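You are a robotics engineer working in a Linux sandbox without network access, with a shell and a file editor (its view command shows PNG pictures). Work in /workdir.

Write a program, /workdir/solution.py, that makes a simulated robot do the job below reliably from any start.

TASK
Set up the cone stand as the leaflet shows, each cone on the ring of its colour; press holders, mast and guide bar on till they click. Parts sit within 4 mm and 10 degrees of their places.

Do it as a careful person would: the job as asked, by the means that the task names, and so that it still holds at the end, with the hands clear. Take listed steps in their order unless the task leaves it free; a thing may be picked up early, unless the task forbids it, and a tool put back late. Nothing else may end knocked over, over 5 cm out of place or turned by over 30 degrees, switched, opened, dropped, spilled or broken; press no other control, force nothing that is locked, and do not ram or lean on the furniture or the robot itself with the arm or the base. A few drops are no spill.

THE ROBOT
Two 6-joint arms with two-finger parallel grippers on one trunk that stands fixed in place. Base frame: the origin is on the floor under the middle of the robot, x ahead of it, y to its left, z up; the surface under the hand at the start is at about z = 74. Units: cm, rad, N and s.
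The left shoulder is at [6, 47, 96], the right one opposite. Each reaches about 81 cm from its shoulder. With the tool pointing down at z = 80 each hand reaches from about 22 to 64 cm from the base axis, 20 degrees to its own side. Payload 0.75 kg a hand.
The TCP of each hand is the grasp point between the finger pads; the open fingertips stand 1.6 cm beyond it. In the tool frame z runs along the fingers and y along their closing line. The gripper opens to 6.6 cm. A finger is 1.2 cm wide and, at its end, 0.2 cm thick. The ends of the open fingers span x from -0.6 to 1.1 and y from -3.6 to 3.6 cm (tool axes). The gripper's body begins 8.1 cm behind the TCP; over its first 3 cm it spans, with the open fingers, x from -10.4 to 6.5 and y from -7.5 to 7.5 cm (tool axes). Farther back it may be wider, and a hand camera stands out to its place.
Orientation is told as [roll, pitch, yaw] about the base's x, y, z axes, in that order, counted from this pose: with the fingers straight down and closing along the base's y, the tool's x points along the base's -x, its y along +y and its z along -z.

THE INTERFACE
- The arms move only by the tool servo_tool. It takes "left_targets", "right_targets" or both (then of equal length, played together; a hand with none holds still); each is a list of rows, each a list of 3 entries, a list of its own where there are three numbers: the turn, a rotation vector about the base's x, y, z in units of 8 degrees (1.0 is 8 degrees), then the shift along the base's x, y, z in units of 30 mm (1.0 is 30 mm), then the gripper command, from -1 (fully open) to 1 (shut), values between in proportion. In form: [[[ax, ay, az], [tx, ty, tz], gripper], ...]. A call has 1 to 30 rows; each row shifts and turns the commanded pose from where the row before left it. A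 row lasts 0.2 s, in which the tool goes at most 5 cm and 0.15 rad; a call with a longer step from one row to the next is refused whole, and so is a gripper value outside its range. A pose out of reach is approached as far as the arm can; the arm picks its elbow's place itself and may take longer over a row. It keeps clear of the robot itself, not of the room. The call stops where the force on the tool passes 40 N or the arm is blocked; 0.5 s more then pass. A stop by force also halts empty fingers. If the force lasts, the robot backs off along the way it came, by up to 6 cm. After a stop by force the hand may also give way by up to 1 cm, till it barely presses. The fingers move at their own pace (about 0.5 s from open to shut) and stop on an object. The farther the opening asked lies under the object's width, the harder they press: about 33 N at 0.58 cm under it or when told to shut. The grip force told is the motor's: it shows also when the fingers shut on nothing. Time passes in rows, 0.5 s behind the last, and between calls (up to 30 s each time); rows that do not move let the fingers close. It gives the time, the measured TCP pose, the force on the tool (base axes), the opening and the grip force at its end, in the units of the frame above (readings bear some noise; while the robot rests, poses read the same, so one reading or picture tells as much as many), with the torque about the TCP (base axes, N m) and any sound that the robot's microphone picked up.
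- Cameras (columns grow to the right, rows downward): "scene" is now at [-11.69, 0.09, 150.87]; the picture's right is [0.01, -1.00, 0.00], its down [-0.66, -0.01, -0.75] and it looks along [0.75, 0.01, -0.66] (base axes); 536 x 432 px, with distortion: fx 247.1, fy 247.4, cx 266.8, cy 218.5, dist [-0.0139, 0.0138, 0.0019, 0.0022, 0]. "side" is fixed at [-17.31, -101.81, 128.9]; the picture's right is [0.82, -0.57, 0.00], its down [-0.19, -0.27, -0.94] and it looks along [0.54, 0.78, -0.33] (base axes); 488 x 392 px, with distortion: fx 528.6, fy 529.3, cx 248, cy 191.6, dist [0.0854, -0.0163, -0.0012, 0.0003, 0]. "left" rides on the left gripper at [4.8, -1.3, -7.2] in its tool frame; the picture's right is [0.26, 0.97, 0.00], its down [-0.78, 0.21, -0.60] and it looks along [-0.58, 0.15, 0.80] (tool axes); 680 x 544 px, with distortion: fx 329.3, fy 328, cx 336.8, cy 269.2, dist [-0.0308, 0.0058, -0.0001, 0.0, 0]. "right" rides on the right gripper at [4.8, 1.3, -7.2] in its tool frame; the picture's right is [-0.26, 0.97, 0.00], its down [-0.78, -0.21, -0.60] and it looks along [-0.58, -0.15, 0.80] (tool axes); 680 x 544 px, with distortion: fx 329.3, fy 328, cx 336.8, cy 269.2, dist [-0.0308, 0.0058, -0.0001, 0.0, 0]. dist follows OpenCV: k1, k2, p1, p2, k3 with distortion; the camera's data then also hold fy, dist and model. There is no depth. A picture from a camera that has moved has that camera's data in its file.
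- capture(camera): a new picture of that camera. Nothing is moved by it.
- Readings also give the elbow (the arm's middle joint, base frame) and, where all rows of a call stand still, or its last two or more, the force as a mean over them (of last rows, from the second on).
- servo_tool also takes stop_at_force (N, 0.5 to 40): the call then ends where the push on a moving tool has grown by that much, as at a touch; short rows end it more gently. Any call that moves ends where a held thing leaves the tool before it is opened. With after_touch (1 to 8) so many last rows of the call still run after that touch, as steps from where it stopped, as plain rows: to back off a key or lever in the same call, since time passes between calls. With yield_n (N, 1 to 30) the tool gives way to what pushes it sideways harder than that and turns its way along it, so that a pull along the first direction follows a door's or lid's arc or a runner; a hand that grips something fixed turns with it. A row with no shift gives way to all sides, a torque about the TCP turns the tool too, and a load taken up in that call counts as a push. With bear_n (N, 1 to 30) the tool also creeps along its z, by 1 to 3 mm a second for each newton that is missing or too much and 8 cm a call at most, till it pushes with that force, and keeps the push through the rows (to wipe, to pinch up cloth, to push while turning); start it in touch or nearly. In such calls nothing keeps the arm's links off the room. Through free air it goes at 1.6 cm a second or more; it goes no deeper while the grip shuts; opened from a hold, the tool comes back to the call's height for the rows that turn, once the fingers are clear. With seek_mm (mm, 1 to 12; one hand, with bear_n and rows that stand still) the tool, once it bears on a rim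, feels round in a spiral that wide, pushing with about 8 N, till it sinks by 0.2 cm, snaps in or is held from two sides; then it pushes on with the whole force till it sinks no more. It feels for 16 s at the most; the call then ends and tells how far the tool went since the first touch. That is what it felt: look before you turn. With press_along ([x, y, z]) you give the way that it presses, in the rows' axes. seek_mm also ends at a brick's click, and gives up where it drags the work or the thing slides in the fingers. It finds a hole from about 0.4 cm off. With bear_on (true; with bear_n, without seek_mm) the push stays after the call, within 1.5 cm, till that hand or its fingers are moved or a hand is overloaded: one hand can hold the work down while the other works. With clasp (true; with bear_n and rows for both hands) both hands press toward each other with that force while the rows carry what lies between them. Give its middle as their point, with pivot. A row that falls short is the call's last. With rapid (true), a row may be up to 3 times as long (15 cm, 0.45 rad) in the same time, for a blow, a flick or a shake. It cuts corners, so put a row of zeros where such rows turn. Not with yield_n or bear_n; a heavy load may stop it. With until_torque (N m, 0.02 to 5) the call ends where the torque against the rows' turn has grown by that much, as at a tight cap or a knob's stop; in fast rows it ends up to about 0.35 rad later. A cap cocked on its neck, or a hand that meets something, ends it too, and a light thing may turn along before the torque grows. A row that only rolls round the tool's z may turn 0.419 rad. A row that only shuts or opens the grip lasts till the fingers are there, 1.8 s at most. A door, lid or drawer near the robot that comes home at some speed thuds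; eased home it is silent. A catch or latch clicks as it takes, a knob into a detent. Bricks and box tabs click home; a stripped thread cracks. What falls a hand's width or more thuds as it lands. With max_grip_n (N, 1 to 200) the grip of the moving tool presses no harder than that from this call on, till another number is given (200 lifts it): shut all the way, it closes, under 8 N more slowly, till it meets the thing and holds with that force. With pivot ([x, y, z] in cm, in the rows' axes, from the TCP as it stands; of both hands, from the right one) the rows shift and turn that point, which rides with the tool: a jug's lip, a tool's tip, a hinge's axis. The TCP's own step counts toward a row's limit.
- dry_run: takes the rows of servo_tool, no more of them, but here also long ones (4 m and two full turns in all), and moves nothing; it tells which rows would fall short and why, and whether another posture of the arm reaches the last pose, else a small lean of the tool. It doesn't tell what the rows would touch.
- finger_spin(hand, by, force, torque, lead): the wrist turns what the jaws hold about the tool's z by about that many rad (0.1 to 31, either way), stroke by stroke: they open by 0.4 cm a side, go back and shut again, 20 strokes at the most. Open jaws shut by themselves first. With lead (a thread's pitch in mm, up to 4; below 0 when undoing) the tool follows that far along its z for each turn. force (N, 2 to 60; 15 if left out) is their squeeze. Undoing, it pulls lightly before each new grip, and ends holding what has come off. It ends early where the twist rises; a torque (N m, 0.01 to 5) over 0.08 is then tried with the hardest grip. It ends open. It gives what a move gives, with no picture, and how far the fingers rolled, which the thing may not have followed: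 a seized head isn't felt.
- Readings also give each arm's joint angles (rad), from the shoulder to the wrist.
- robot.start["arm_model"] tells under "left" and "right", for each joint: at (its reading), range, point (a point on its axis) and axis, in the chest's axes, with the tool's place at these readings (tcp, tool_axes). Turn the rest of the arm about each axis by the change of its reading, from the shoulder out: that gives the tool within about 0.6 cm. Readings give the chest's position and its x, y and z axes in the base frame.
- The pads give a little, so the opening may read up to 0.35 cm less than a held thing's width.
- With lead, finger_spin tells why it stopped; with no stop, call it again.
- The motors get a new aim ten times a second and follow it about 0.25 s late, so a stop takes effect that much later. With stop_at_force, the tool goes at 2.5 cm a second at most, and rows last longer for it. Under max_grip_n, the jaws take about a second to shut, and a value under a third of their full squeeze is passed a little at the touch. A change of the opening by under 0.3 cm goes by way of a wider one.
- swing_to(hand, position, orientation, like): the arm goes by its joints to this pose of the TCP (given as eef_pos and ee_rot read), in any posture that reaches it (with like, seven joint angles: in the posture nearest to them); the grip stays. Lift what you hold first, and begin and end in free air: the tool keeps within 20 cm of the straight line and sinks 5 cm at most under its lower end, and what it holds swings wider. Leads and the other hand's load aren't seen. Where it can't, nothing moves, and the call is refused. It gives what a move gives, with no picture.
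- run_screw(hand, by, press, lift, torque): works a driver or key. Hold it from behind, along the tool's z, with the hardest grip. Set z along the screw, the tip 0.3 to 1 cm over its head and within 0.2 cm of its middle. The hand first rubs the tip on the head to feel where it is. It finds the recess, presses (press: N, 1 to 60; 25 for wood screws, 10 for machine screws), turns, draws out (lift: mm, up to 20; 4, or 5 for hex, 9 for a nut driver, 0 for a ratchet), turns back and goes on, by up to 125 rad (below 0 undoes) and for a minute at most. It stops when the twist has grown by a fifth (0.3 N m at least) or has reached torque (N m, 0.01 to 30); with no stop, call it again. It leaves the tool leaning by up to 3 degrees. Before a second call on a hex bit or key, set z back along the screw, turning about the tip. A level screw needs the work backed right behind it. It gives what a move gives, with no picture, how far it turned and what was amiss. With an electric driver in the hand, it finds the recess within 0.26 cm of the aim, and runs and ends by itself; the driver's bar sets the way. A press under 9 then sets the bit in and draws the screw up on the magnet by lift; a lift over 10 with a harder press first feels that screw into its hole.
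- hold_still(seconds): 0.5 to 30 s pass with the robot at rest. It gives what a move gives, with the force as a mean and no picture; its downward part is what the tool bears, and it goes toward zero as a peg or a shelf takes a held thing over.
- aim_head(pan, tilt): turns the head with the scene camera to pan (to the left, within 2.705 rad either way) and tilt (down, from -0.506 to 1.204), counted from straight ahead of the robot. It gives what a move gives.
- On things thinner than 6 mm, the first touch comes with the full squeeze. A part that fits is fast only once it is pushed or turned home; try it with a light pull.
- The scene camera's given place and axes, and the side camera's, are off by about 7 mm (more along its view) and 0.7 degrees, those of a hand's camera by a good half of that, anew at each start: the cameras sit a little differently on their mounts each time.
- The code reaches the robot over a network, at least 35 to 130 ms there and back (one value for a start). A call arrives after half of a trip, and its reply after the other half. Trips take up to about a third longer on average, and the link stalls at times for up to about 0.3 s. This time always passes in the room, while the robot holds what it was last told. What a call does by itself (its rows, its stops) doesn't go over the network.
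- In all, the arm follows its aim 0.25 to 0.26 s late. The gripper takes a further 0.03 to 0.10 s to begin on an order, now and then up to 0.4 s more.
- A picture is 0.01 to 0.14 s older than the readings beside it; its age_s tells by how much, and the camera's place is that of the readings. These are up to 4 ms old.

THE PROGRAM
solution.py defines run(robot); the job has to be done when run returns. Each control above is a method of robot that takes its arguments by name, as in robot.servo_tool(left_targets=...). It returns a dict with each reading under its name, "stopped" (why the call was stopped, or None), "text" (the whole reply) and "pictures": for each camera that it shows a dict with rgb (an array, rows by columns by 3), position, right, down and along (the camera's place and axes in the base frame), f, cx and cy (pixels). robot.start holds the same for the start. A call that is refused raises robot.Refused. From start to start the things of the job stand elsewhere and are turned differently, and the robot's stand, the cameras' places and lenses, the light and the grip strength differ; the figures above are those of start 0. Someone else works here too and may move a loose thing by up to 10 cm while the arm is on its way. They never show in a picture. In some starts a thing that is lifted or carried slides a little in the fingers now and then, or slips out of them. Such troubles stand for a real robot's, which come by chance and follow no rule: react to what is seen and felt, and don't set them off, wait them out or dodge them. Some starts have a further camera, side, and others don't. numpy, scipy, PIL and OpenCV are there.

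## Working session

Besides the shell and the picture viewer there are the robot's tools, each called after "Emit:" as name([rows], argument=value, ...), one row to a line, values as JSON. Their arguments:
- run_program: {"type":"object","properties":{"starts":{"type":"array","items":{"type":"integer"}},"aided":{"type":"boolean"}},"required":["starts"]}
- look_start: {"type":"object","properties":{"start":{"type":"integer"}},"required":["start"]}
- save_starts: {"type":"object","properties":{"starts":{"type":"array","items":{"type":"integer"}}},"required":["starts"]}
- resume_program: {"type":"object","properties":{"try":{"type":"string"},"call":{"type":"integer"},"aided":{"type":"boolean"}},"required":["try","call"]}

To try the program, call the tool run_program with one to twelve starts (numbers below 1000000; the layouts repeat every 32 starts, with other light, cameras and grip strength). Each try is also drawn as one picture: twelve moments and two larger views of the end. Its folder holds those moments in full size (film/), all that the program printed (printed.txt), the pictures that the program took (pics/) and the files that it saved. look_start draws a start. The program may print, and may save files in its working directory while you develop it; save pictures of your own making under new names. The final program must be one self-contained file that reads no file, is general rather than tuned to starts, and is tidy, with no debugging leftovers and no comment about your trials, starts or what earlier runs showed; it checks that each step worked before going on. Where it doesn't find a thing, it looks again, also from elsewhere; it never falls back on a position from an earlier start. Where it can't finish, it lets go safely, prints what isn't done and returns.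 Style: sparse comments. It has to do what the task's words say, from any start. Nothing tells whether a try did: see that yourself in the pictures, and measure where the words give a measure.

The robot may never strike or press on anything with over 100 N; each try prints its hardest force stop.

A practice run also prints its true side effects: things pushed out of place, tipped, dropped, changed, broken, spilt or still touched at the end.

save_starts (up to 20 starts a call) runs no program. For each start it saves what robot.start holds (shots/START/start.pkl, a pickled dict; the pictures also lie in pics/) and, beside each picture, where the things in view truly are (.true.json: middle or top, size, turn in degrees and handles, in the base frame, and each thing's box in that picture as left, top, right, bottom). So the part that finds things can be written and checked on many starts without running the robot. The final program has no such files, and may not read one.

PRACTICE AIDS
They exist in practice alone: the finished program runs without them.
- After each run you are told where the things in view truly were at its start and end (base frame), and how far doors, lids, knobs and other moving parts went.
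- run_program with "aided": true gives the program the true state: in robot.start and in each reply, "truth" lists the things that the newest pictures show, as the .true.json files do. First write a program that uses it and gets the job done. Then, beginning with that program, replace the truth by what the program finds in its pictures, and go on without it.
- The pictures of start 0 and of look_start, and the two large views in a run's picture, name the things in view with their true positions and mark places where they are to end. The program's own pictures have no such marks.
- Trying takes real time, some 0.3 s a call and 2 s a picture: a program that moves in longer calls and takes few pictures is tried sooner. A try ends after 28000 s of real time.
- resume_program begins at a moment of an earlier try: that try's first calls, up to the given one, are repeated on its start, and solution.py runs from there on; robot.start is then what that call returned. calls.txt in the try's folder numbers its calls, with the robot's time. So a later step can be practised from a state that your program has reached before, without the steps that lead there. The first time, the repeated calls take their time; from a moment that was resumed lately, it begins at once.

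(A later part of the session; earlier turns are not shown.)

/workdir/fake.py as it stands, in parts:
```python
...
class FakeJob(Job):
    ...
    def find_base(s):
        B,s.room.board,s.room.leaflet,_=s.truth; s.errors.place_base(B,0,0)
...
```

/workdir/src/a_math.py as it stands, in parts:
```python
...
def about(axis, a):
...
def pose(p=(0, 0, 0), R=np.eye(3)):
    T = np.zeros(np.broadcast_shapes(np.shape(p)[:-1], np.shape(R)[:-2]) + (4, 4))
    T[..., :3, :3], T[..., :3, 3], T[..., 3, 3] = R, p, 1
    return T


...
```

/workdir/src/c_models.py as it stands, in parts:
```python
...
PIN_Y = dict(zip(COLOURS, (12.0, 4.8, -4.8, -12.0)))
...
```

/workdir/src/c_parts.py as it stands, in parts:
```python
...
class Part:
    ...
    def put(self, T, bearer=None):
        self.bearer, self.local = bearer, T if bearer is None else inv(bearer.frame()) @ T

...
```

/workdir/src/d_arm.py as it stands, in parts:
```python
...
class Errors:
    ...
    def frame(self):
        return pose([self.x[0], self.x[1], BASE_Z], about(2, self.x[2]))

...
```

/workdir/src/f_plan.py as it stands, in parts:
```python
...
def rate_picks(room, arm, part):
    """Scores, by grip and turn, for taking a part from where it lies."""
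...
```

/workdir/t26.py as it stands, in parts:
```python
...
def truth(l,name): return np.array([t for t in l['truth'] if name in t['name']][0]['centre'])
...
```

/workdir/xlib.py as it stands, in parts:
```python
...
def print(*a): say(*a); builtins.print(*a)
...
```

```bash
cd /workdir && sed -n 270,330p src/h_job.py; sed -n 1,20p src/e_space.py; cat fake.py; cat cov.py; cat fall.sh faults.sh; cp -r src src_old9
```

```text
    def identify(self, view, arm):
        """Finds, in a hand's picture, the missing parts that it shows whole."""
        glimpsed = view.blank()
        for group in [[cone] for cone in self.cones] + [self.holders, [self.bar], [self.mast]]:
            missing = [part for part in group if not part.known]
            if not missing:
                continue
            part = missing[0]
            unseen = self.unseen(view, arm, part.look) | grown(glimpsed, 4)
            for fit in find_part(view, self.room, part, self.around(part, arm), unseen, len(missing)):
                P = apply(fit.T, part.kind.shell[:, :3])
                shown = view.open_at(view.project(P), 6)
                whole = shown.mean() > 0.95 if part.kind.round else shown.mean() > 0.75 and shown[[0, 19]].all()
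                if missing and whole and fit.support > 0.55 and fit.count > 22 and view.depth(P).mean() < 55:
                    missing[0].put(fit.T)
                    missing.pop(0).blur(0.35, 4)
                view.paint(glimpsed, part.pieces, fit.T)
        self.room.unsure = self.room.unsure and not all(part.known for part in self.parts)

    def search(self, needed):
        """Looks for missing parts where the head camera shows something, and for needed ones all over the table."""
        scene = self.overview()
        for attempt, (distance, lean) in enumerate(((28, 0.15), (22, -0.3), (33, 0.4))):
            self.room.unsure = True
            looked = np.zeros((1, 3))
            for _ in range(14):
                if all(part.known for part in (needed if attempt else self.parts)):
                    break
                clues = find_clues(scene, self.unseen(scene, None, "odd"))
                if attempt == 2:
                    clues += [apply(self.room.board, ring(9, 1, y, 8) + x * EX) for y in (40, 14, -14, -40) for x in (-8, 14)]
                clues = [c for c in clues if np.linalg.norm(looked - c.mean(0), axis=1).min() > 3]
                if not clues:
                    break
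                middle = self.errors.x[1]
                last = self.left if np.abs(self.left.q - PARKED).max() > 0.1 else self.right
                clue = next((c for c in clues if (c[:, 1].mean() - middle) * last.side < 8), clues[0])
                arm = last if (clue[:, 1].mean() - middle) * last.side < 8 else last.other
                looked = np.r_[looked, [clue.mean(0)]]
                self.park(arm.other)
                points = np.r_[clue, 1.3 * clue - 0.3 * clue.mean(0), ring(4, n=8) + clue.mean(0)]
                arm.opening = OPEN
                q = plan_view(self.room, arm, points, distance, np.array([lean, 0.2 * arm.side, -1]))
                if q is not None:
                    self.travel(arm, q)
                    self.identify(self.look(arm), arm)
        self.room.unsure = False
        for part in needed:
            if not part.known:
                raise Trouble(f"{part.name} wasn't found")


# ---------------------------------------------------------------- free space

FAR = 3.0
TABLE = [Solid(both(300), both(300), (0, TABLE_Z))]
TRUNK = [Solid((-80, 18.5), both(70), (60, 83.5))] + [frustum(11, 8, 83, 97, y, 6) for y in both(47)]
WALL = [Solid(both(200), (69, 200), both(200))]
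UNKNOWN = ([Solid(both(300), both(300), (0, BOARD_Z + 11))], pose())


def distances(bodies, P, reach):
    """Distance from each point to the nearest body (solids, pose), where that is under reach."""
    flat, reach = P.reshape(-1, 3), np.broadcast_to(reach, P.shape[:-1]).ravel()
    out = reach.copy()
    low, high = flat.min(0) - reach.max(), flat.max(0) + reach.max()
    for solids, T in bodies:
        middles, halves = apply(T, [s.middle for s in solids]), np.array([s.half for s in solids]) @ np.abs(T[:3, :3]).T
        least, most = (middles - halves).min(0) - 0.5, (middles + halves).max(0) + 0.5
        if (least > high).any() or (most < low).any():
# kinematic stand-in: checks the planning and the job's logic on all layouts
from dev import *
import types, traceback, warnings; warnings.simplefilter("ignore")
LEAF={0:(17,2,-1),4:(14.5,-1.1,-2),6:(18.1,.4,-9),11:(16,6.3,7),14:(17.4,-1.7,8),17:(13.4,-10.8,5),28:(14.1,-1.4,2),29:(13.1,-.2,0),8:(17.5,3,-10),24:(15,-4.5,6),31:(15.5,-10.6,-1),27:(15.5,.3,4),13:(17.5,-1.9,6),2:(16,0,0)}
def truth_poses(n,seed):
    T=things(n); rng=np.random.default_rng(n*10+seed)
    b=[t for t in T if t['name']=='stand base'][0]['centre']; B=pose([b[0],b[1],77.5]); board=pose([b[0]-5.5,b[1],75.3])
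    out=[]
    for t in sorted([t for t in T if t['name']=='cone holder'],key=lambda t:-t['centre'][1]):
        c=np.array(t['centre']); l=c-board[:3,3]; e=np.abs(l[:2])-[15,31]
        d=np.array([np.sign(l[0]),0,0]) if e[0]>e[1] else np.array([0,np.sign(l[1]),0])
        R=turn(np.cross(EZ,d)*t['tilt']*DEG); out.append(pose(c-R@[0,0,2.1],R))
    C=sorted([t for t in T if t['name']=='overlock cone'],key=lambda t:-t['centre'][1]); assert len(C)==4 and len(out)==4,(n,len(C),len(out))
    if seed%2: C=[C[1],C[0],C[3],C[2]]
    for t in (C[2],C[0],C[3],C[1]):
        R=max((about(2,(t['yaw']+s)*DEG)@about(1,t['tilt']*DEG) for s in (-90,90)),key=lambda R:(R[:2,2]@((t['centre']-board[:3,3])[:2]/[15**2,31**2]))*(1 if seed<2 else rng.normal())); out.append(pose(np.array(t['centre'])-R@[0,0,5.3],R))
    t=[t for t in T if t['name']=='stand mast'][0]; R=about(0,np.pi/2); out.append(pose(np.array(t['centre'])-R@[0,0,12.6],R))
    t=[t for t in T if t['name']=='guide bar'][0]; R=about(2,(t['yaw']+90)*DEG)@about(1,t['tilt']*DEG); out.append(pose(np.array(t['centre'])-R@[0,0,.85],R))
    lf=[t for t in T if 'cone' in t['name'] and t['size'][0]>35 and 'board' not in t['name']]
    x,y,a=LEAF.get(n,(15,0,0)); leaf=pose([b[0]+x,b[1]+y,74],about(2,a*DEG)@about(1,LEAFLET_LEAN))
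    if lf:
        R=about(2,(lf[0]['yaw']+90)*DEG); leaf=pose(np.r_[lf[0]['centre'][:2],74]-9.65*R[:,0],R@about(1,LEAFLET_LEAN))
    return B,board,leaf,out
class Fake:
    Refused=Exception
    def __init__(s,n): s.start=start(n); s.state=dict(s.start); s.rows=0; s.worst=(9,''); s.tag=''
    def servo_tool(s,**k):
        job=s.job; name='left' if 'left_targets' in k else 'right'; arm=getattr(job,name); st=s.state; rows=k[name+'_targets']
        T=s.cmd[name]; qs=[]
        for r,t,g in rows:
            T=nudge(T,np.r_[np.array(t)*3,np.array(r)*8*DEG]); qs.append(inverse(arm.side,T))
        s.cmd[name]=T; s.rows+=len(rows)+3; q=qs[-1]; W=shifted(T,arm.shoulder); gap=3.3*(1-g)
        if gap<.1:
            for p in job.parts:
                if p is arm.load or p.known and min(x.distance(apply(inv(p.T),apply(W,PINCH))) for x in p.kind.solids)<.8: gap={HOLDER_KIND:3.4,CONE_KIND:4.3,MAST_KIND:.9,BAR_KIND:1.2}[p.kind]
        st.update({name+'_eef_pos':W[:3,3],name+'_ee_rot':Rotation.from_matrix(W[:3,:3]@np.diag([-1.,1,-1])).as_euler('xyz'),name+'_joint angles':np.insert(q,2,0),name+'_finger_gap':gap,'stopped':None,'heard':None})
        load=arm.load; room=job.room; u=room.unsure; room.unsure=False
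        P,rad=arm.balls(np.array(qs),gap); hb=hand_balls(arm.side,gap); rad[:len(hb)]=hb[:,3]
        near=[p for p in job.parts if p.known and (p is load or p.bearer is arm.other or gap>.1 and arm.opening==0 and p is job.current)]
        c=(distances(room.bodies(near),P,rad+3)-rad).min(); o=room.standing(arm.other); c2=apart(P,rad,*o).min()+.5
        room.unsure=u
        if min(c,c2)<s.worst[0]: s.worst=(round(float(min(c,c2)),2),s.tag+(' arm' if c2<c else ''))
        return dict(st)
class FakeJob(Job):
    def __init__(s,n,seed):
        r=Fake(n); super().__init__(r); r.job=s; s.truth=truth_poses(n,seed); r.cmd={}; s.notes=[]
        for a in s.arms:
            v=View(r.start['pictures'][a.name]); a.mount=inv(a.told)@v.read; a.q=PARKED.copy(); a.aim=a.q.copy(); r.cmd[a.name]=forward(a.side,a.q)[0]; a.play=0*a.play; a.sag=0*a.sag; SAG_BY_LEVER[:]=0; a.learn_drive=lambda *x:0
            W=shifted(r.cmd[a.name],a.shoulder)
            r.state.update({a.name+'_eef_pos':W[:3,3],a.name+'_ee_rot':Rotation.from_matrix(W[:3,:3]@np.diag([-1.,1,-1])).as_euler('xyz'),a.name+'_joint angles':np.insert(a.q,2,0)})
    def calibrate(s,a): pass
    def find_base(s):
        B,s.room.board,s.room.leaflet,_=s.truth; s.errors.place_base(B,0,0)
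    def search(s,needed):
        for p,T in zip(s.parts,s.truth[3]):
            if not p.known: p.put(T); p.blur(.3,3)
        s.room.unsure=False
    def identify(s,*a): pass
    def review(s): return True
    def press(s,arm,part,eye):
        s.slide(arm,s.raised(part,0))
        if part.kind.clicks: arm.heard.append('snap')
        return s.clicked()
    def measure(s,*a): return True
    def look(s,arm,*w): return types.SimpleNamespace(base=True,found={p:True for p in s.parts})
    def choose_grip(s,part):
        r=super().choose_grip(part); nm=part.name.split()[1][:3]
        s.notes.append(f'{nm}:{r[1].name[0].upper()}{r[0]:.1f}' if r else nm+':NONE'); return r
    def enter(s,arm,part):
        if part.kind is BAR_KIND or part.kind is MAST_KIND:
            g=inv(part.local); s.notes.append(f"[{apply(g,PINCH)[1+(part.kind is MAST_KIND)]:.0f}{'x' if abs(g[2,1])>.9 else ''},{np.degrees(angle(g[:3,2],-EZ)):.0f},e{arm.ease(arm.solve(s.raised(part,1))):.1f}]")
        return super().enter(arm,part)
def tagged(name,note=None):
    f=getattr(Job,name)
    def g(s,*a,**k):
        old=s.robot.tag; s.robot.tag=name+' '+' '.join(x.name for x in a if hasattr(x,'name'))
        try:
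            r=f(s,*a,**k)
            if note and r is not False: s.notes.append(note)
            return r
        except Trouble: raise
        except Exception: traceback.print_exc(limit=-3); sys.exit(1)
        finally: s.robot.tag=old
    setattr(FakeJob,name,g)
tagged('take');tagged('insert');tagged('hand_over','HAND');tagged('set_down','DOWN');tagged('watch');tagged('park');tagged('step')
if __name__=='__main__':
    ns=[int(a) for a in sys.argv[1].split(',')] if len(sys.argv)>1 and sys.argv[1]!='all' else range(32); seed=int(sys.argv[2]) if len(sys.argv)>2 else 0
    for n in ns:
        t0=time.process_time(); j=FakeJob(n,seed); import dev; dev.print=lambda *a,**k: j.notes.append('!'+str(a[-1]).replace(' ','_')); j.work(); j.finish()
        print(n,j.truth[0][:2,3],'OK  ' if all(p.fitted for p in j.parts) else 'FAIL',' '.join(j.notes),'|',j.robot.worst,f'sim {j.robot.rows*.2:.0f} cpu {time.process_time()-t0:.0f}',flush=True)
# where can a dropped part be gripped at all?
from fake import *
n=int(sys.argv[1]); j=FakeJob(n,0); j.find_base(); j.room.unsure=False; B=j.errors.frame(); rng=np.random.default_rng(0)
for c,y in zip(j.cones,PIN_Y.values()): c.put(B@c.seat)
def cover(p,R0,label):
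    k=p.kind; rows=[]; tot=[0,0]
    for x in np.arange(24,72,5):
        row=''
        for y in np.arange(45,-46,-6):
            good=cnt=0
            for t in range(4):
                R=about(2,rng.uniform(0,6.28))@R0; m=np.array([x,y,76.]); T=resting(j.room,p,R,m+50*EZ,-EZ); S=apply(T,k.shell[:,:3])
                if distances(j.room.obstacles([p])+[(TRUNK,pose())],S,3).min()<.8 or np.ptp(j.room.ground(S)) or apply(inv(j.room.board),S)[:,0].min()>-19.3 and 0 or apply(inv(j.room.board),m)[0]<-19: continue
                p.put(T); cnt+=1; good+=any(np.isfinite(rate_picks(j.room,a,p)).any() for a in j.arms); p.forget()
            row+=' ' if not cnt else '#' if good==cnt else '.' if not good else '+'; tot[0]+=good; tot[1]+=cnt
        rows.append(f'{x} |{row}|')
    return [f'{label} {tot[0]}/{tot[1]}'.ljust(22)]+[r.ljust(22) for r in rows]
m=[cover(j.bar,np.eye(3),'bar'),cover(j.bar,about(1,np.pi),'bar down'),cover(j.bar,about(1,np.pi/2),'bar side'),cover(j.mast,about(1,np.pi/2),'mast'),cover(j.holders[0],about(1,103.5*DEG),'hol side'),cover(j.holders[0],about(1,np.pi),'hol down'),cover(j.holders[0],np.eye(3),'hol')]
for r in zip(*m): print(''.join(r))
#!/bin/bash
export OMP_NUM_THREADS=1 OPENBLAS_NUM_THREADS=1
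timeout 560 python3 fake.py $(seq -s, 0 2 31) $1 > v/f0.txt 2>&1 & timeout 560 python3 fake.py $(seq -s, 1 2 31) $1 > v/f1.txt 2>&1; wait; cat v/f0.txt v/f1.txt | grep '^[0-9]' | sort -n | sed 's/hol://g' | cut -c1-230 | head -34
#!/bin/bash
export OMP_NUM_THREADS=1 OPENBLAS_NUM_THREADS=1
timeout 560 python3 fault.py $1 $3 $4 > v/f0.txt 2>&1 & timeout 560 python3 fault.py $2 $3 $4 > v/f1.txt 2>&1; wait; cat v/f0.txt v/f1.txt | sed 's/hol://g' | cut -c1-${5:-700} | head -40
```

```bash
cd /workdir && ls runs/028_start64 runs/028_start64/film; grep -n "Trouble" runs/028_start64/trace.txt; tail -30 runs/028_start64/trace.txt | cut -c1-200; python3 - <<'E'
import pickle,numpy as np
np.set_printoptions(precision=2,suppress=True)
L=pickle.load(open('runs/028_start64/log.pkl','rb'))
print(len(L)); print(L[-1]['B'][:3,3]); 
for t in L[-1]['truth']: print(t['name'],t['centre'],t['tilt'],t['yaw'],t['size'])
print(L[-1]['parts'][8], L[-1]['parts'][9])
E
```

```text
runs/028_start64:
calls.txt
film
film.png
log.pkl
moves.pkl
pics
printed.txt
solution.py
states.pkl
trace.txt

runs/028_start64/film:
00_0s.png
01_21s.png
02_59s.png
03_85s.png
04_113s.png
05_167s.png
06_217s.png
07_318s.png
08_398s.png
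09_496s.png
10_575s.png
11_596s.png
231:Trouble: the mast slipped out of the hand
236:Trouble: no grip on the mast
241:Trouble: no grip on the mast
252:Trouble: the hand missed the mast
257:Trouble: no grip on the mast
262:Trouble: no grip on the mast
Trouble: no grip on the mast
[234 t527 r709] search 
  look 54 scene
  look 55 right base True 0.04 0.1 gui+0.93 0.2s
      new mas true [52.2, 1.0, 76.0] tilt 91/89 err [-0.1   0.11  0.28]
Trouble: no grip on the mast
[239 t538 r721] search 
  look 56 scene
  look 57 right base True 0.03 0.1 gui+0.95 0.2s
      new mas true [52.2, 1.0, 76.0] tilt 91/88 err [ 26.56 -20.03   0.04]
    choose_grip the mast: 0.43 right pinch [ 0.25  0.43 19.  ] z [-0.41 -0.71 -0.57] toolz [ 0.55  0.41 -0.73]
[244 t549 r732] take right the mast
  look 58 right base None 0.0 0.0 mas-0.60 1.2s
        mas true [52.2, 1.0, 76.0] tilt 91/88 err [ 26.56 -20.03   0.04] base [58.0, 0.5] -90.0 err [-0.23  0.23]
    slide right: F [5.1, 2.0, -0.3] gap 3.39
    slide right: F [-4.8, -1.9, 0.5] gap 3.39
Trouble: the hand missed the mast
[253 t568 r749] search 
  look 59 scene
  look 60 right base True 0.03 0.0 gui+0.93 0.3s
      new mas true [52.2, 1.0, 76.0] tilt 91/89 err [-0.09  0.16  0.22]
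Trouble: no grip on the mast
[258 t580 r762] search 
  look 61 scene
  look 62 right base True 0.03 0.0 gui+0.93 0.2s
      new mas true [52.2, 1.0, 76.0] tilt 91/89 err [-0.1   0.12  0.27]
Trouble: no grip on the mast
[263 t591 r773] finish 
Not fitted: the mast, the guide bar
sim 596 real 777 cpu 56 looks 63 fmax 12
63
[57.78  0.73 77.5 ]
overlock cone [57.9, 12.6, 83.1] 0 122.0 [5.6, 5.6, 10.6]
overlock cone [58.0, 5.3, 83.1] 0 -13.0 [5.6, 5.6, 10.6]
overlock cone [58.1, -4.2, 83.1] 0 -50.0 [5.6, 5.6, 10.6]
overlock cone [58.0, -11.3, 83.1] 0 -64.0 [5.6, 5.6, 10.6]
cone holder [58.0, 12.5, 79.6] 0 173.0 [4.8, 4.8, 4.2]
cone holder [58.0, 5.3, 79.6] 0 -127.0 [4.8, 4.8, 4.2]
cone holder [58.0, -4.3, 79.6] 0 88.0 [4.8, 4.8, 4.2]
cone holder [58.0, -11.5, 79.6] 0 -98.0 [4.8, 4.8, 4.2]
stand mast [52.2, 1.0, 76.0] 91 174.0 [1.6, 1.6, 25.2]
guide bar [41.7, 0.5, 76.3] 0 -90.0 [26.0, 1.6, 1.7]
cone stand board [52.5, 0.5, 75.3] 0 -90.0 [62.0, 30.0, 2.7]
stand base [58.0, 0.5, 78.3] 0 -90.0 [31.0, 9.2, 6.0]
None [[ 1.   -0.   -0.04 41.5 ]
 [ 0.    1.   -0.    0.71]
 [ 0.04  0.    1.   75.36]
 [ 0.    0.    0.    1.  ]]
```

View /workdir/runs/028_start64/film.png

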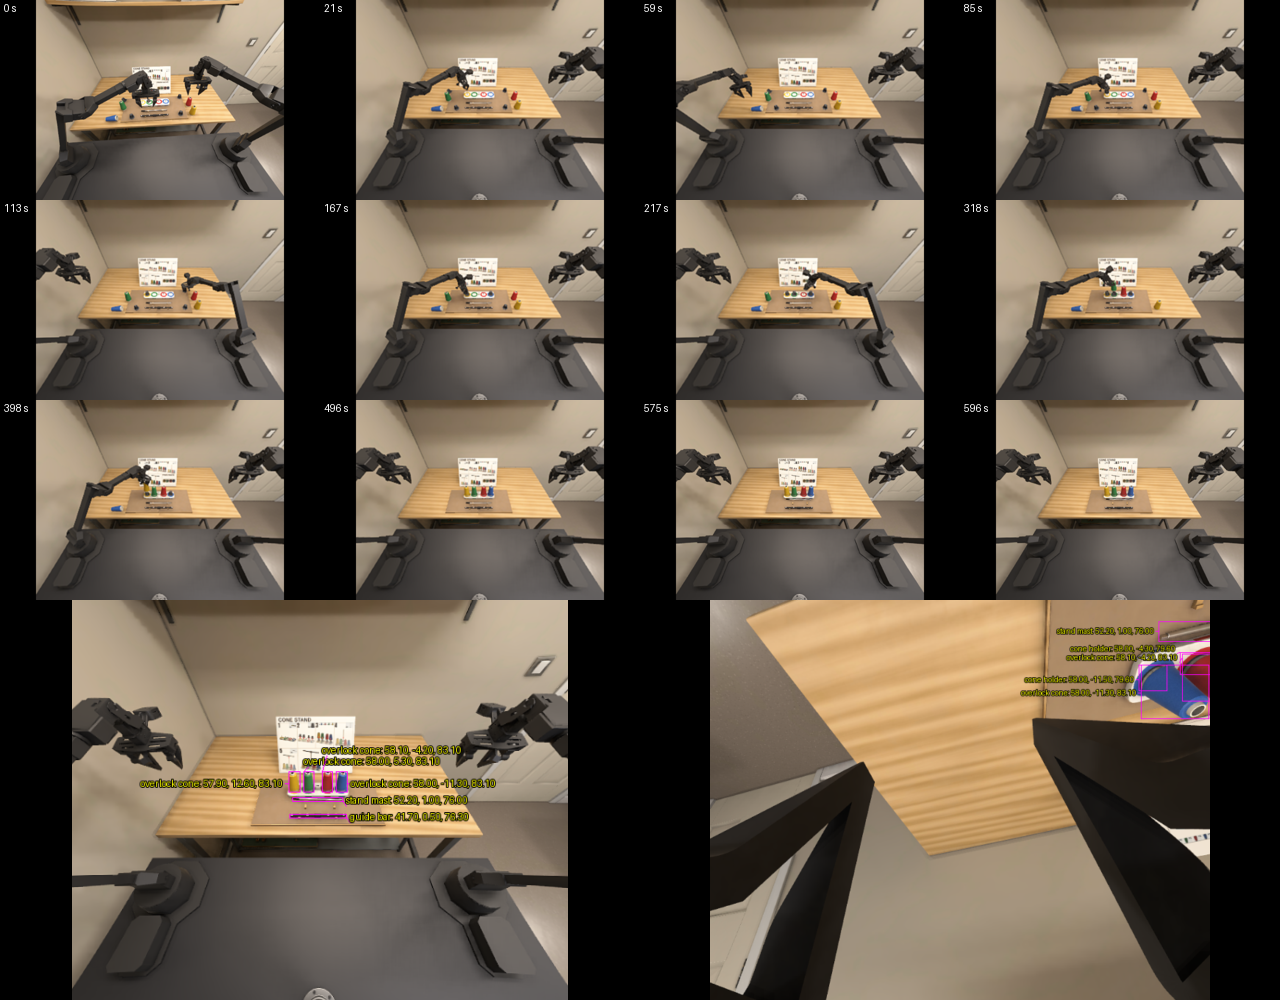

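```bash
cd /workdir && ls -d src_old9 && cat > sh1.py <<'E'
from fake import *
for n in (0,15,20,1):
    j=FakeJob(n,0); j.find_base(); j.room.unsure=False; B=j.errors.frame()
    for c,y in zip(j.cones,PIN_Y.values()): c.put(B@c.seat)
    j.bar.put(j.truth[3][9]); m=j.mast
    print(n,B[:2,3])
    for dx in (-5.4,-5.8,-6.3,-6.8,-7.3,-7.8,-8.3,-8.8,-12.4,-13,-14,-14.6):
        row=[]
        for s in (1,-1):
            R=about(0,s*np.pi/2); T=pose(B[:3,3]+[dx,0,-1.55]-R@[0,0,12.6],R); m.put(T)
            row+=[f'{rate_picks(j.room,a,m).max():6.2f}' for a in j.arms]
        print('  ',dx,*row)
E
python3 sh1.py 2>&1 | tail -60
```

```text
src_old9
0 [58.   0.5]
   -5.4   -inf   -inf   -inf   -inf
   -5.8   -inf   -inf   -inf   -inf
   -6.3   -inf   -inf   -inf   -inf
   -6.8   -inf  -2.13  -1.97   -inf
   -7.3  -2.06  -2.04  -1.91   -inf
   -7.8  -1.67  -1.72  -1.68  -1.76
   -8.3  -1.63  -1.52  -1.50  -1.71
   -8.8  -1.61  -1.51  -1.48  -1.68
   -12.4   0.61   0.85   0.88   0.45
   -13  -1.06  -1.14  -1.11  -1.15
   -14   -inf   -inf   -inf   -inf
   -14.6   -inf   -inf   -inf   -inf
15 [53.   0.5]
   -5.4   -inf   -inf   -inf   -inf
   -5.8   -inf   -inf   -inf   -inf
   -6.3   -inf   -inf   -inf   -inf
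   -6.8  -1.73  -1.69  -1.64  -1.82
   -7.3  -1.55  -1.67  -1.62  -1.62
   -7.8  -1.43  -1.54  -1.51  -1.48
   -8.3  -1.42  -1.48  -1.45  -1.46
   -8.8  -1.40  -1.46  -1.44  -1.44
   -12.4   0.93   1.03   1.06   0.88
   -13   0.96   1.05   1.07   0.90
   -14   0.99   1.07   1.07   0.95
   -14.6   1.01   1.07   1.07   0.97
20 [48.   0.5]
   -5.4   -inf   -inf   -inf   -inf
   -5.8   -inf   -inf   -inf   -inf
   -6.3   -inf   -inf   -inf   -inf
   -6.8  -1.52  -1.51  -1.47  -1.57
   -7.3  -1.39  -1.50  -1.45  -1.42
   -7.8  -1.32  -1.43  -1.43  -1.35
   -8.3  -1.31  -1.38  -1.41  -1.34
   -8.8  -1.31  -1.39  -1.42  -1.33
   -12.4   1.09   1.01   1.01   1.06
   -13   0.78   0.88   1.00   1.07
   -14   0.51   0.89   1.05   1.09
   -14.6   0.89   1.01   1.08   1.09
1 [43.  -9.5]
   -5.4   -inf   -inf   -inf   -inf
   -5.8   -inf   -inf   -inf   -inf
   -6.3   -inf   -inf   -inf   -inf
   -6.8   -inf  -1.66  -1.94  -1.39
   -7.3   -inf  -1.28  -1.91  -1.28
   -7.8  -1.68  -1.28  -1.63  -1.28
   -8.3  -1.66  -1.28  -1.59  -1.28
   -8.8  -1.64  -1.28  -1.57  -1.28
   -12.4   0.62   1.12   0.90   1.12
   -13  -1.06  -0.68  -1.10  -0.68
   -14   -inf   -inf   -inf   -inf
   -14.6   -inf   -inf   -inf   -inf
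```

```bash
cd /workdir && n=$(grep -n "out of reach" runs/028_start89/trace.txt | head -1 | cut -d: -f1); sed -n "$((n-22)),$((n+45))p" runs/028_start89/trace.txt | cut -c1-190; grep -c "out of reach" runs/02[4578]*/trace.txt | grep -v ":0"
```

```text
  look 39 left base None 0.0 0.0 yel+0.77 blu+0.83 0.3s
        blu true [53.0, -11.6, 83.2] tilt 0/1 err [ 0.39  0.23 -0.01] base [53.0, 0.5] -90.0 err [0.45 0.18]
    choose_grip the yellow cone: 4.55 right pinch [ 0.  -0.   8.3] z [ 0.23  0.88 -0.42] toolz [ 0.23  0.88 -0.41]
[155 t374 r523] take right the yellow cone
  look 40 right base True 0.04 0.0 yel+0.85 mas+0.97 gui+0.69 1.2s
        yel true [58.0, -21.0, 80.6] tilt 0/0 err [ 0.52  0.08 -0.03] base [53.0, 0.5] -90.0 err [0.53 0.17]
    slide right: F [-2.1, 0.7, -0.5] gap 6.6
    slide right: F [-0.1, -0.7, -0.2] gap 6.6
    slide right: F [1.5, 0.0, -1.2] gap 4.13
  look 41 right base True 0.02 0.1 yel+0.66 mas+1.00 gui+0.83 1.2s
        yel true [58.0, -21.0, 84.7] tilt 1/1 err [ 0.51  0.21 -0.09] base [53.0, 0.5] -90.0 err [0.49 0.11]
[162 t390 r543] insert right the yellow cone
  look 42 right base None 0.0 0.0 yel+0.88 gre+0.96 0.2s
        yel true [53.0, 12.5, 89.2] tilt 0/1 err [ 0.55  0.2  -0.02] base [53.0, 0.5] -90.0 err [0.49 0.11]
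  look 43 left base True 0.13 0.2 yel+0.71 gre+0.96 mas+0.88 0.5s
        yel true [53.1, 12.5, 89.3] tilt 0/0 err [ 0.48  0.14 -0.04] base [53.0, 0.5] -90.0 err [0.48 0.19]
    slide right: F [0.0, 0.0, -1.9] gap 4.12 off [ 0.14 -0.07  5.04] true [53.1, 12.5, 88.1] tilt 0/0 err [0.47 0.13 0.02] base [53.0, 0.5] -90.0 err [0.48 0.19]
    push 4: F [-0.2, -2.6, 1.6] moved [-0.13 -0.19 -1.22]
    lower right the yellow cone: F [-0.2, -2.6, 1.6] gap 4.03 off [-0.37 -0.32  2.31] true [52.6, 12.2, 85.1] tilt 2/2 err [0.6  0.27 0.29] base [53.0, 0.5] -90.0 err [0.48 0.19]
  look 44 left base True 0.01 0.0 yel+0.74 gre+0.94 mas+0.92 0.6s
        yel true [52.6, 12.2, 85.1] tilt 2/0 err [ 0.54  0.15 -0.03] base [53.0, 0.5] -90.0 err [0.45 0.18]
    slide right: F [-2.4, -5.2, -0.3] gap 4.03 off [-0.07 -0.1   0.56] true [52.7, 12.4, 83.6] tilt 2/1 err [0.6  0.14 0.04] base [53.0, 0.5] -90.0 err [0.45 0.18]
    >> out of reach
    push 3: F [1.1, 0.9, 1.7] moved [ 0.06 -0.16 -0.31]
Trouble: the right arm was stopped: out of reach
  look 45 right base None 0.0 0.0 yel+0.71 gre+0.91 0.6s
        yel true [52.5, 12.0, 87.3] tilt 3/4 err [ 0.61  0.22 -0.08] base [52.9, 0.5] -90.0 err [0.55 0.18]
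[177 t427 r594] insert right the yellow cone
  look 46 right base None 0.0 0.0 yel+0.54 gre+0.94 2.2s
        yel true [52.6, 12.3, 87.1] tilt 1/1 err [ 0.44  0.17 -0.06] base [52.9, 0.5] -90.0 err [0.55 0.18]
  look 47 left base True 0.07 0.1 yel+0.78 gre+0.89 mas+0.96 gui+0.95 0.5s
        yel true [52.6, 12.2, 87.0] tilt 1/1 err [0.51 0.22 0.  ] base [52.9, 0.5] -90.0 err [0.53 0.17]
Trouble: the right arm can't reach
  look 48 right base None 0.0 0.0 yel+0.54 gre+0.94 1.9s
        yel true [52.3, 11.9, 88.2] tilt 1/1 err [0.63 0.37 0.55] base [52.9, 0.5] -90.0 err [0.53 0.17]
[185 t451 r626] hand_over right the yellow cone
  look 49 right base True 0.03 0.1 yel+0.62 mas+0.99 1.1s
        yel true [35.3, -10.6, 89.6] tilt 44/44 err [ 0.42  0.13 -0.  ] base [52.9, 0.5] -90.0 err [0.55 0.18]
[190 t469 r646] take left the yellow cone
  look 50 left base True 0.07 0.1 yel+0.80 red+0.80 mas+0.97 gui+0.93 1.0s
        yel true [35.3, -10.6, 89.6] tilt 44/44 err [ 0.57  0.03 -0.05] base [52.9, 0.5] -90.0 err [0.55 0.18]
    slide left: F [0.3, 0.2, -0.3] gap 6.57
    slide left: F [-0.9, 1.9, -0.9] gap 6.57
    slide right: F [-1.0, 1.1, -0.8] gap 6.62
  look 51 left base True 0.04 0.0 yel+0.53 mas+0.99 gui+0.84 2.8s
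        yel true [35.4, -10.6, 89.6] tilt 43/44 err [0.52 0.12 0.  ] base [52.9, 0.5] -90.0 err [0.53 0.18]
[198 t486 r670] insert left the yellow cone
  look 52 left base None 0.0 0.0 yel+0.70 gre+0.83 0.3s
        yel true [53.1, 12.5, 88.9] tilt 1/1 err [0.41 0.27 0.04] base [52.9, 0.5] -90.0 err [0.53 0.18]
  look 53 right base True 0.09 0.2 yel+0.98 mas+0.97 0.7s
        yel true [53.0, 12.6, 88.9] tilt 1/1 err [0.49 0.16 0.  ] base [52.9, 0.5] -90.0 err [0.52 0.18]
    slide left: F [0.7, -0.5, -1.3] gap 4.82 off [-0.02  0.03  4.85] true [52.9, 12.5, 88.0] tilt 1/0 err [ 0.44  0.19 -0.07] base [52.9, 0.5] -90.0 err [0.52 0.18]
    lower left the yellow cone: F [0.1, -0.3, 0.0] gap 4.82 off [-0.17  0.18  3.08] true [52.9, 12.5, 86.2] tilt 2/2 err [ 0.4   0.23 -0.04] base [52.9, 0.5] -90.0 err [0.52 0.18]
  look 54 right base True 0.05 0.1 yel+0.78 mas+0.92 0.7s
        yel true [52.9, 12.5, 86.2] tilt 2/2 err [0.47 0.28 0.06] base [52.9, 0.5] -90.0 err [0.59 0.25]
    slide left: F [-0.5, 0.0, -1.4] gap 4.82 off [-0.01  0.03  0.13] true [52.9, 12.5, 83.1] tilt 1/0 err [0.51 0.26 0.11] base [52.9, 0.5] -90.0 err [0.59 0.25]
    press left the yellow cone right: F [-0.5, 0.0, -1.4] gap 4.82 off [-0.01  0.03  0.13] true [52.9, 12.5, 83.1] tilt 1/0 err [0.51 0.26 0.11] base [52.9, 0.5] -90.0 err [0.59 0.25]
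    slide left: F [0.9, -0.2, -1.6] gap 6.3
[212 t524 r717] inspect the yellow cone left
  look 55 left base True 0.03 0.1 yel+0.93 gre+0.84 0.3s
        yel true [52.9, 12.5, 83.1] tilt 0/1 err [0.46 0.27 0.03] base [52.9, 0.5] -90.0 err [0.49 0.22]
    choose_grip the green cone: 5.32 left pinch [ 0.  -0.   8.3] z [-0.15 -0.55 -0.82] toolz [-0.11 -0.56 -0.82]
[214 t529 r725] take left the green cone
  look 56 left base True 0.03 0.0 gre+0.81 0.2s
        gre true [57.0, 29.1, 80.6] tilt 0/0 err [ 0.37  0.21 -0.04] base [52.9, 0.5] -90.0 err [0.49 0.22]
    slide left: F [-3.0, -0.1, -0.8] gap 6.58
    slide left: F [1.8, -0.7, -0.5] gap 6.58
    slide left: F [2.6, 0.7, -0.3] gap 4.19
runs/028_start89/trace.txt:2
```

```bash
cd /workdir && cat fault.py; grep -h "^Trouble" runs/02[4578]*/trace.txt | sed 's/the [a-z]* cone/CONE/; s/left/X/; s/right/X/' | sort | uniq -c | sort -rn
```

```text
# stand-in with its own truth and random faults: finds exceptions and loops in the recovery code
from fake import *
import dev
GAP={HOLDER_KIND:3.4,CONE_KIND:4.3,MAST_KIND:.9,BAR_KIND:1.2}
class Real:
    def __init__(s,kind,T,look): s.kind=kind; s.T=T; s.hands={}; s.locked=False; s.look=look; s.seated=False
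class FaultRobot(Fake):
    def hold_still(s,**k): return dict(s.state,heard=None,stopped=None)
    def servo_tool(s,**k):
        job=s.job; rng=job.rng; name='left' if 'left_targets' in k else 'right'; arm=getattr(job,name); st=s.state; rows=k[name+'_targets']
        assert 1<=len(rows)<=30
        T=T0=s.cmd[name]; stop=None
        if len(rows)>6 and rng.random()<job.p*.01: rows=rows[:rng.integers(1,len(rows))]; stop='blocked'; job.notes.append('<stop>')
        for r,t,g in rows:
            assert np.linalg.norm(r)*8*DEG<=.15 and np.linalg.norm(t)*3<=5 and -1<=g<=1,(r,t,g)
            T=nudge(T,np.r_[np.array(t)*3,np.array(r)*8*DEG])
        s.cmd[name]=T; s.rows+=len(rows)+3; q=inverse(arm.side,T); W=shifted(T,arm.shoulder); gap=3.3*(1-g); far=np.linalg.norm(between(T0,T)[:3])
        mine=[r for r in job.real if name in r.hands]
        if gap<.1 and not mine and st[name+'_finger_gap']>.1:
            mine=[r for r in job.real if min(x.distance(apply(inv(r.T),apply(W,PINCH))) for x in r.kind.solids)<.8][:1]
            if mine and rng.random()<job.p*.05: mine=[]; job.notes.append('<miss>')
            for r in mine: r.hands[name]=inv(W)@r.T
        for r in mine:
            if gap>=.1:
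                del r.hands[name]
                if not r.hands and not r.locked: job.land(r)
            else:
                if not r.locked: r.T=W@r.hands[name]; r.seated=False
                gap=GAP[r.kind]
                if far>2 and len(r.hands)==1 and not r.locked:
                    u=rng.random()
                    if u<job.p*.03: del r.hands[name]; gap=0; job.notes.append('<drop>'); job.land(r,True)
                    elif u<job.p*.08:
                        d=rng.normal(size=2)*.4; r.hands[name]=pose(PINCH+[d[0],0,d[1]],about(1,rng.normal()*10*DEG))@pose(-PINCH)@r.hands[name]; r.T=W@r.hands[name]; job.notes.append('<slide>')
        if far>10 and rng.random()<job.p*.02:
            r=job.real[rng.integers(10)]
            if not r.hands and not r.locked and not r.seated: job.notes.append('<someone>'); job.land(r,True,5)
        st.update({name+'_eef_pos':W[:3,3],name+'_ee_rot':Rotation.from_matrix(W[:3,:3]@np.diag([-1.,1,-1])).as_euler('xyz'),name+'_joint angles':np.insert(q,2,0),name+'_finger_gap':gap,'stopped':stop,'heard':None})
        return dict(st)
class FaultJob(FakeJob):
    def __init__(s,n,seed,p):
        super().__init__(n,seed%2); s.robot.__class__=FaultRobot; s.p=p; s.rng=np.random.default_rng(1000*seed+n)
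        s.real=[Real(p.kind,T,p.look) for p,T in zip(s.parts,s.truth[3])]
    def land(s,r,fall=False,far=3):
        B=s.truth[0]; l=inv(B)@r.T; k=r.kind; part=s.parts[s.real.index(r)]
        if r.T[2,2]>.97 and k.round and abs(l[0,3])<.6 and min(abs(l[1,3]-y) for y in PIN_Y.values())<.6 and l[2,3]<4:
            r.T=B@pose([0,min(PIN_Y.values(),key=lambda y:abs(y-l[1,3])),.28 if k is CONE_KIND else .1]); r.seated=True; return
        P=apply(r.T,np.concatenate([p.points for p in part.pieces]))
        if not fall and (P[:,2]-s.room.ground(P)).min()<1.2: return
        if not fall: s.notes.append('<FELL>')
        for i in range(400):
            R=k.rests[s.rng.integers(len(k.rests))][0]
            if .3<abs(R[2,2])<.99 and k.round and R[2,2]>0: continue
            m=apply(r.T,k.middle)+np.r_[s.rng.normal(size=2)*(far+i/30),0]; T=resting(s.room,part,R,m+50*EZ,-EZ); S=apply(T,k.shell[:,:3])
            bodies=[(x.kind.solids,x.T) for x in s.real if x is not r]+[(BASE_SOLIDS,B),(RESTS,s.room.board),(LEAFLET_SOLIDS,s.room.leaflet),(TRUNK,pose())]
            if distances(bodies,S,3).min()>.8 and np.ptp(s.room.ground(S))==0 and apply(inv(s.room.board),S)[:,0].min()>-19: break
        r.T=T; r.seated=False
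    def twin(s,p):
        c=[r for r in s.real if r.kind is p.kind and r.look==p.look]; r=min(c,key=lambda r:np.linalg.norm(apply(r.T,r.kind.middle)-p.middle))
        T=min((r.T@t for t in p.kind.turns),key=lambda T:np.abs(T-p.T).sum())
        return T if np.linalg.norm(apply(T,p.kind.middle)-p.middle)<(2.5 if p.loose else 6) and p.kind.differ(T[:3,:3],p.T[:3,:3])<.7 else None
    def measure(s,p,view,arm,*a):
        T=s.twin(p)
        if T is None or s.rng.random()<s.p*.05:
            if T is None and p.loose: s.lose(p)
            return False
        p.put(T,p.bearer); p.cov=None; p.blur(.1,1); return True
    def look(s,arm,*w):
        v=types.SimpleNamespace(base=s.rng.random()>s.p*.03,found={})
        for p in s.parts:
            if p.known and (p.bearer in s.arms or p in w or p.loose and np.linalg.norm(p.middle-arm.tool()[:3,3])<22): v.found[p]=s.measure(p,v,arm)
        return v
    def search(s,needed):
        s.notes.append('SEARCH')
        for a in s.arms: s.park(a)
        for r in s.real:
            c=[p for p in s.parts if p.kind is r.kind and p.look==r.look]
            if not r.seated and not r.locked and not any(p.known and np.linalg.norm(p.middle-apply(r.T,r.kind.middle))<2.5 for p in c):
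                for p in [p for p in c if not p.known][:1]: p.put(r.T); p.blur(.3,3)
        s.room.unsure=False
        for p in needed:
            if not p.known: raise Trouble(p.name+" wasn't found")
    def press(s,arm,part,eye):
        s.slide(arm,s.raised(part,0)); r=[r for r in s.real if arm.name in r.hands]
        if part.kind.clicks and r and s.rng.random()>s.p*.15 and np.linalg.norm(r[0].T[:3,3]-s.seat(part)[:3,3])<.6: arm.heard.append('snap'); r[0].locked=True; r[0].T=s.seat(part)
        return s.clicked()
    def choose_grip(s,part):
        r=Job.choose_grip(s,part); nm=part.name.split()[1][:3]; s.notes.append(f'{nm}:{r[1].name[0].upper()}{r[0]:.0f}' if r else nm+':NONE'); return r
    enter=Job.enter
    def inspect(s,p,arm=None):
        r=super().inspect(p,arm)
        if not r: s.notes.append('INSPECT-')
        return r
if __name__=='__main__':
    for n in [int(a) for a in sys.argv[1].split(',')]:
        t0=time.process_time(); j=FaultJob(n,int(sys.argv[2]),float(sys.argv[3])); dev.print=lambda *a,**k: j.notes.append('!'+str(a[-1]).replace('the ','').replace(' ','_')); j.work(); j.finish()
        print(n,'OK  ' if all(p.fitted for p in j.parts) else 'FAIL','real' if all(r.locked or r.seated and r.kind is CONE_KIND for r in j.real) else 'NOTREAL',' '.join(j.notes),f'| sim {j.robot.rows*.2:.0f} cpu {time.process_time()-t0:.0f}',flush=True)
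      6 Trouble: the X arm can't reach
      5 Trouble: CONE slipped out of the hand
      4 Trouble: the guide bar slipped out of the hand
      4 Trouble: no grip on the mast
      3 Trouble: the mast wasn't seen in the other hand
      3 Trouble: the mast slipped out of the hand
      2 Trouble: a holder slipped out of the hand
      1 Trouble: the mast has turned in the hand
      1 Trouble: the mast didn't find its seat
      1 Trouble: the hand missed the mast
      1 Trouble: the hand missed a holder
      1 Trouble: the guide bar has turned in the hand
      1 Trouble: the guide bar didn't click
      1 Trouble: the X arm was stopped: out of reach
      1 Trouble: no grip on the guide bar
      1 Trouble: no free way for the X arm
```

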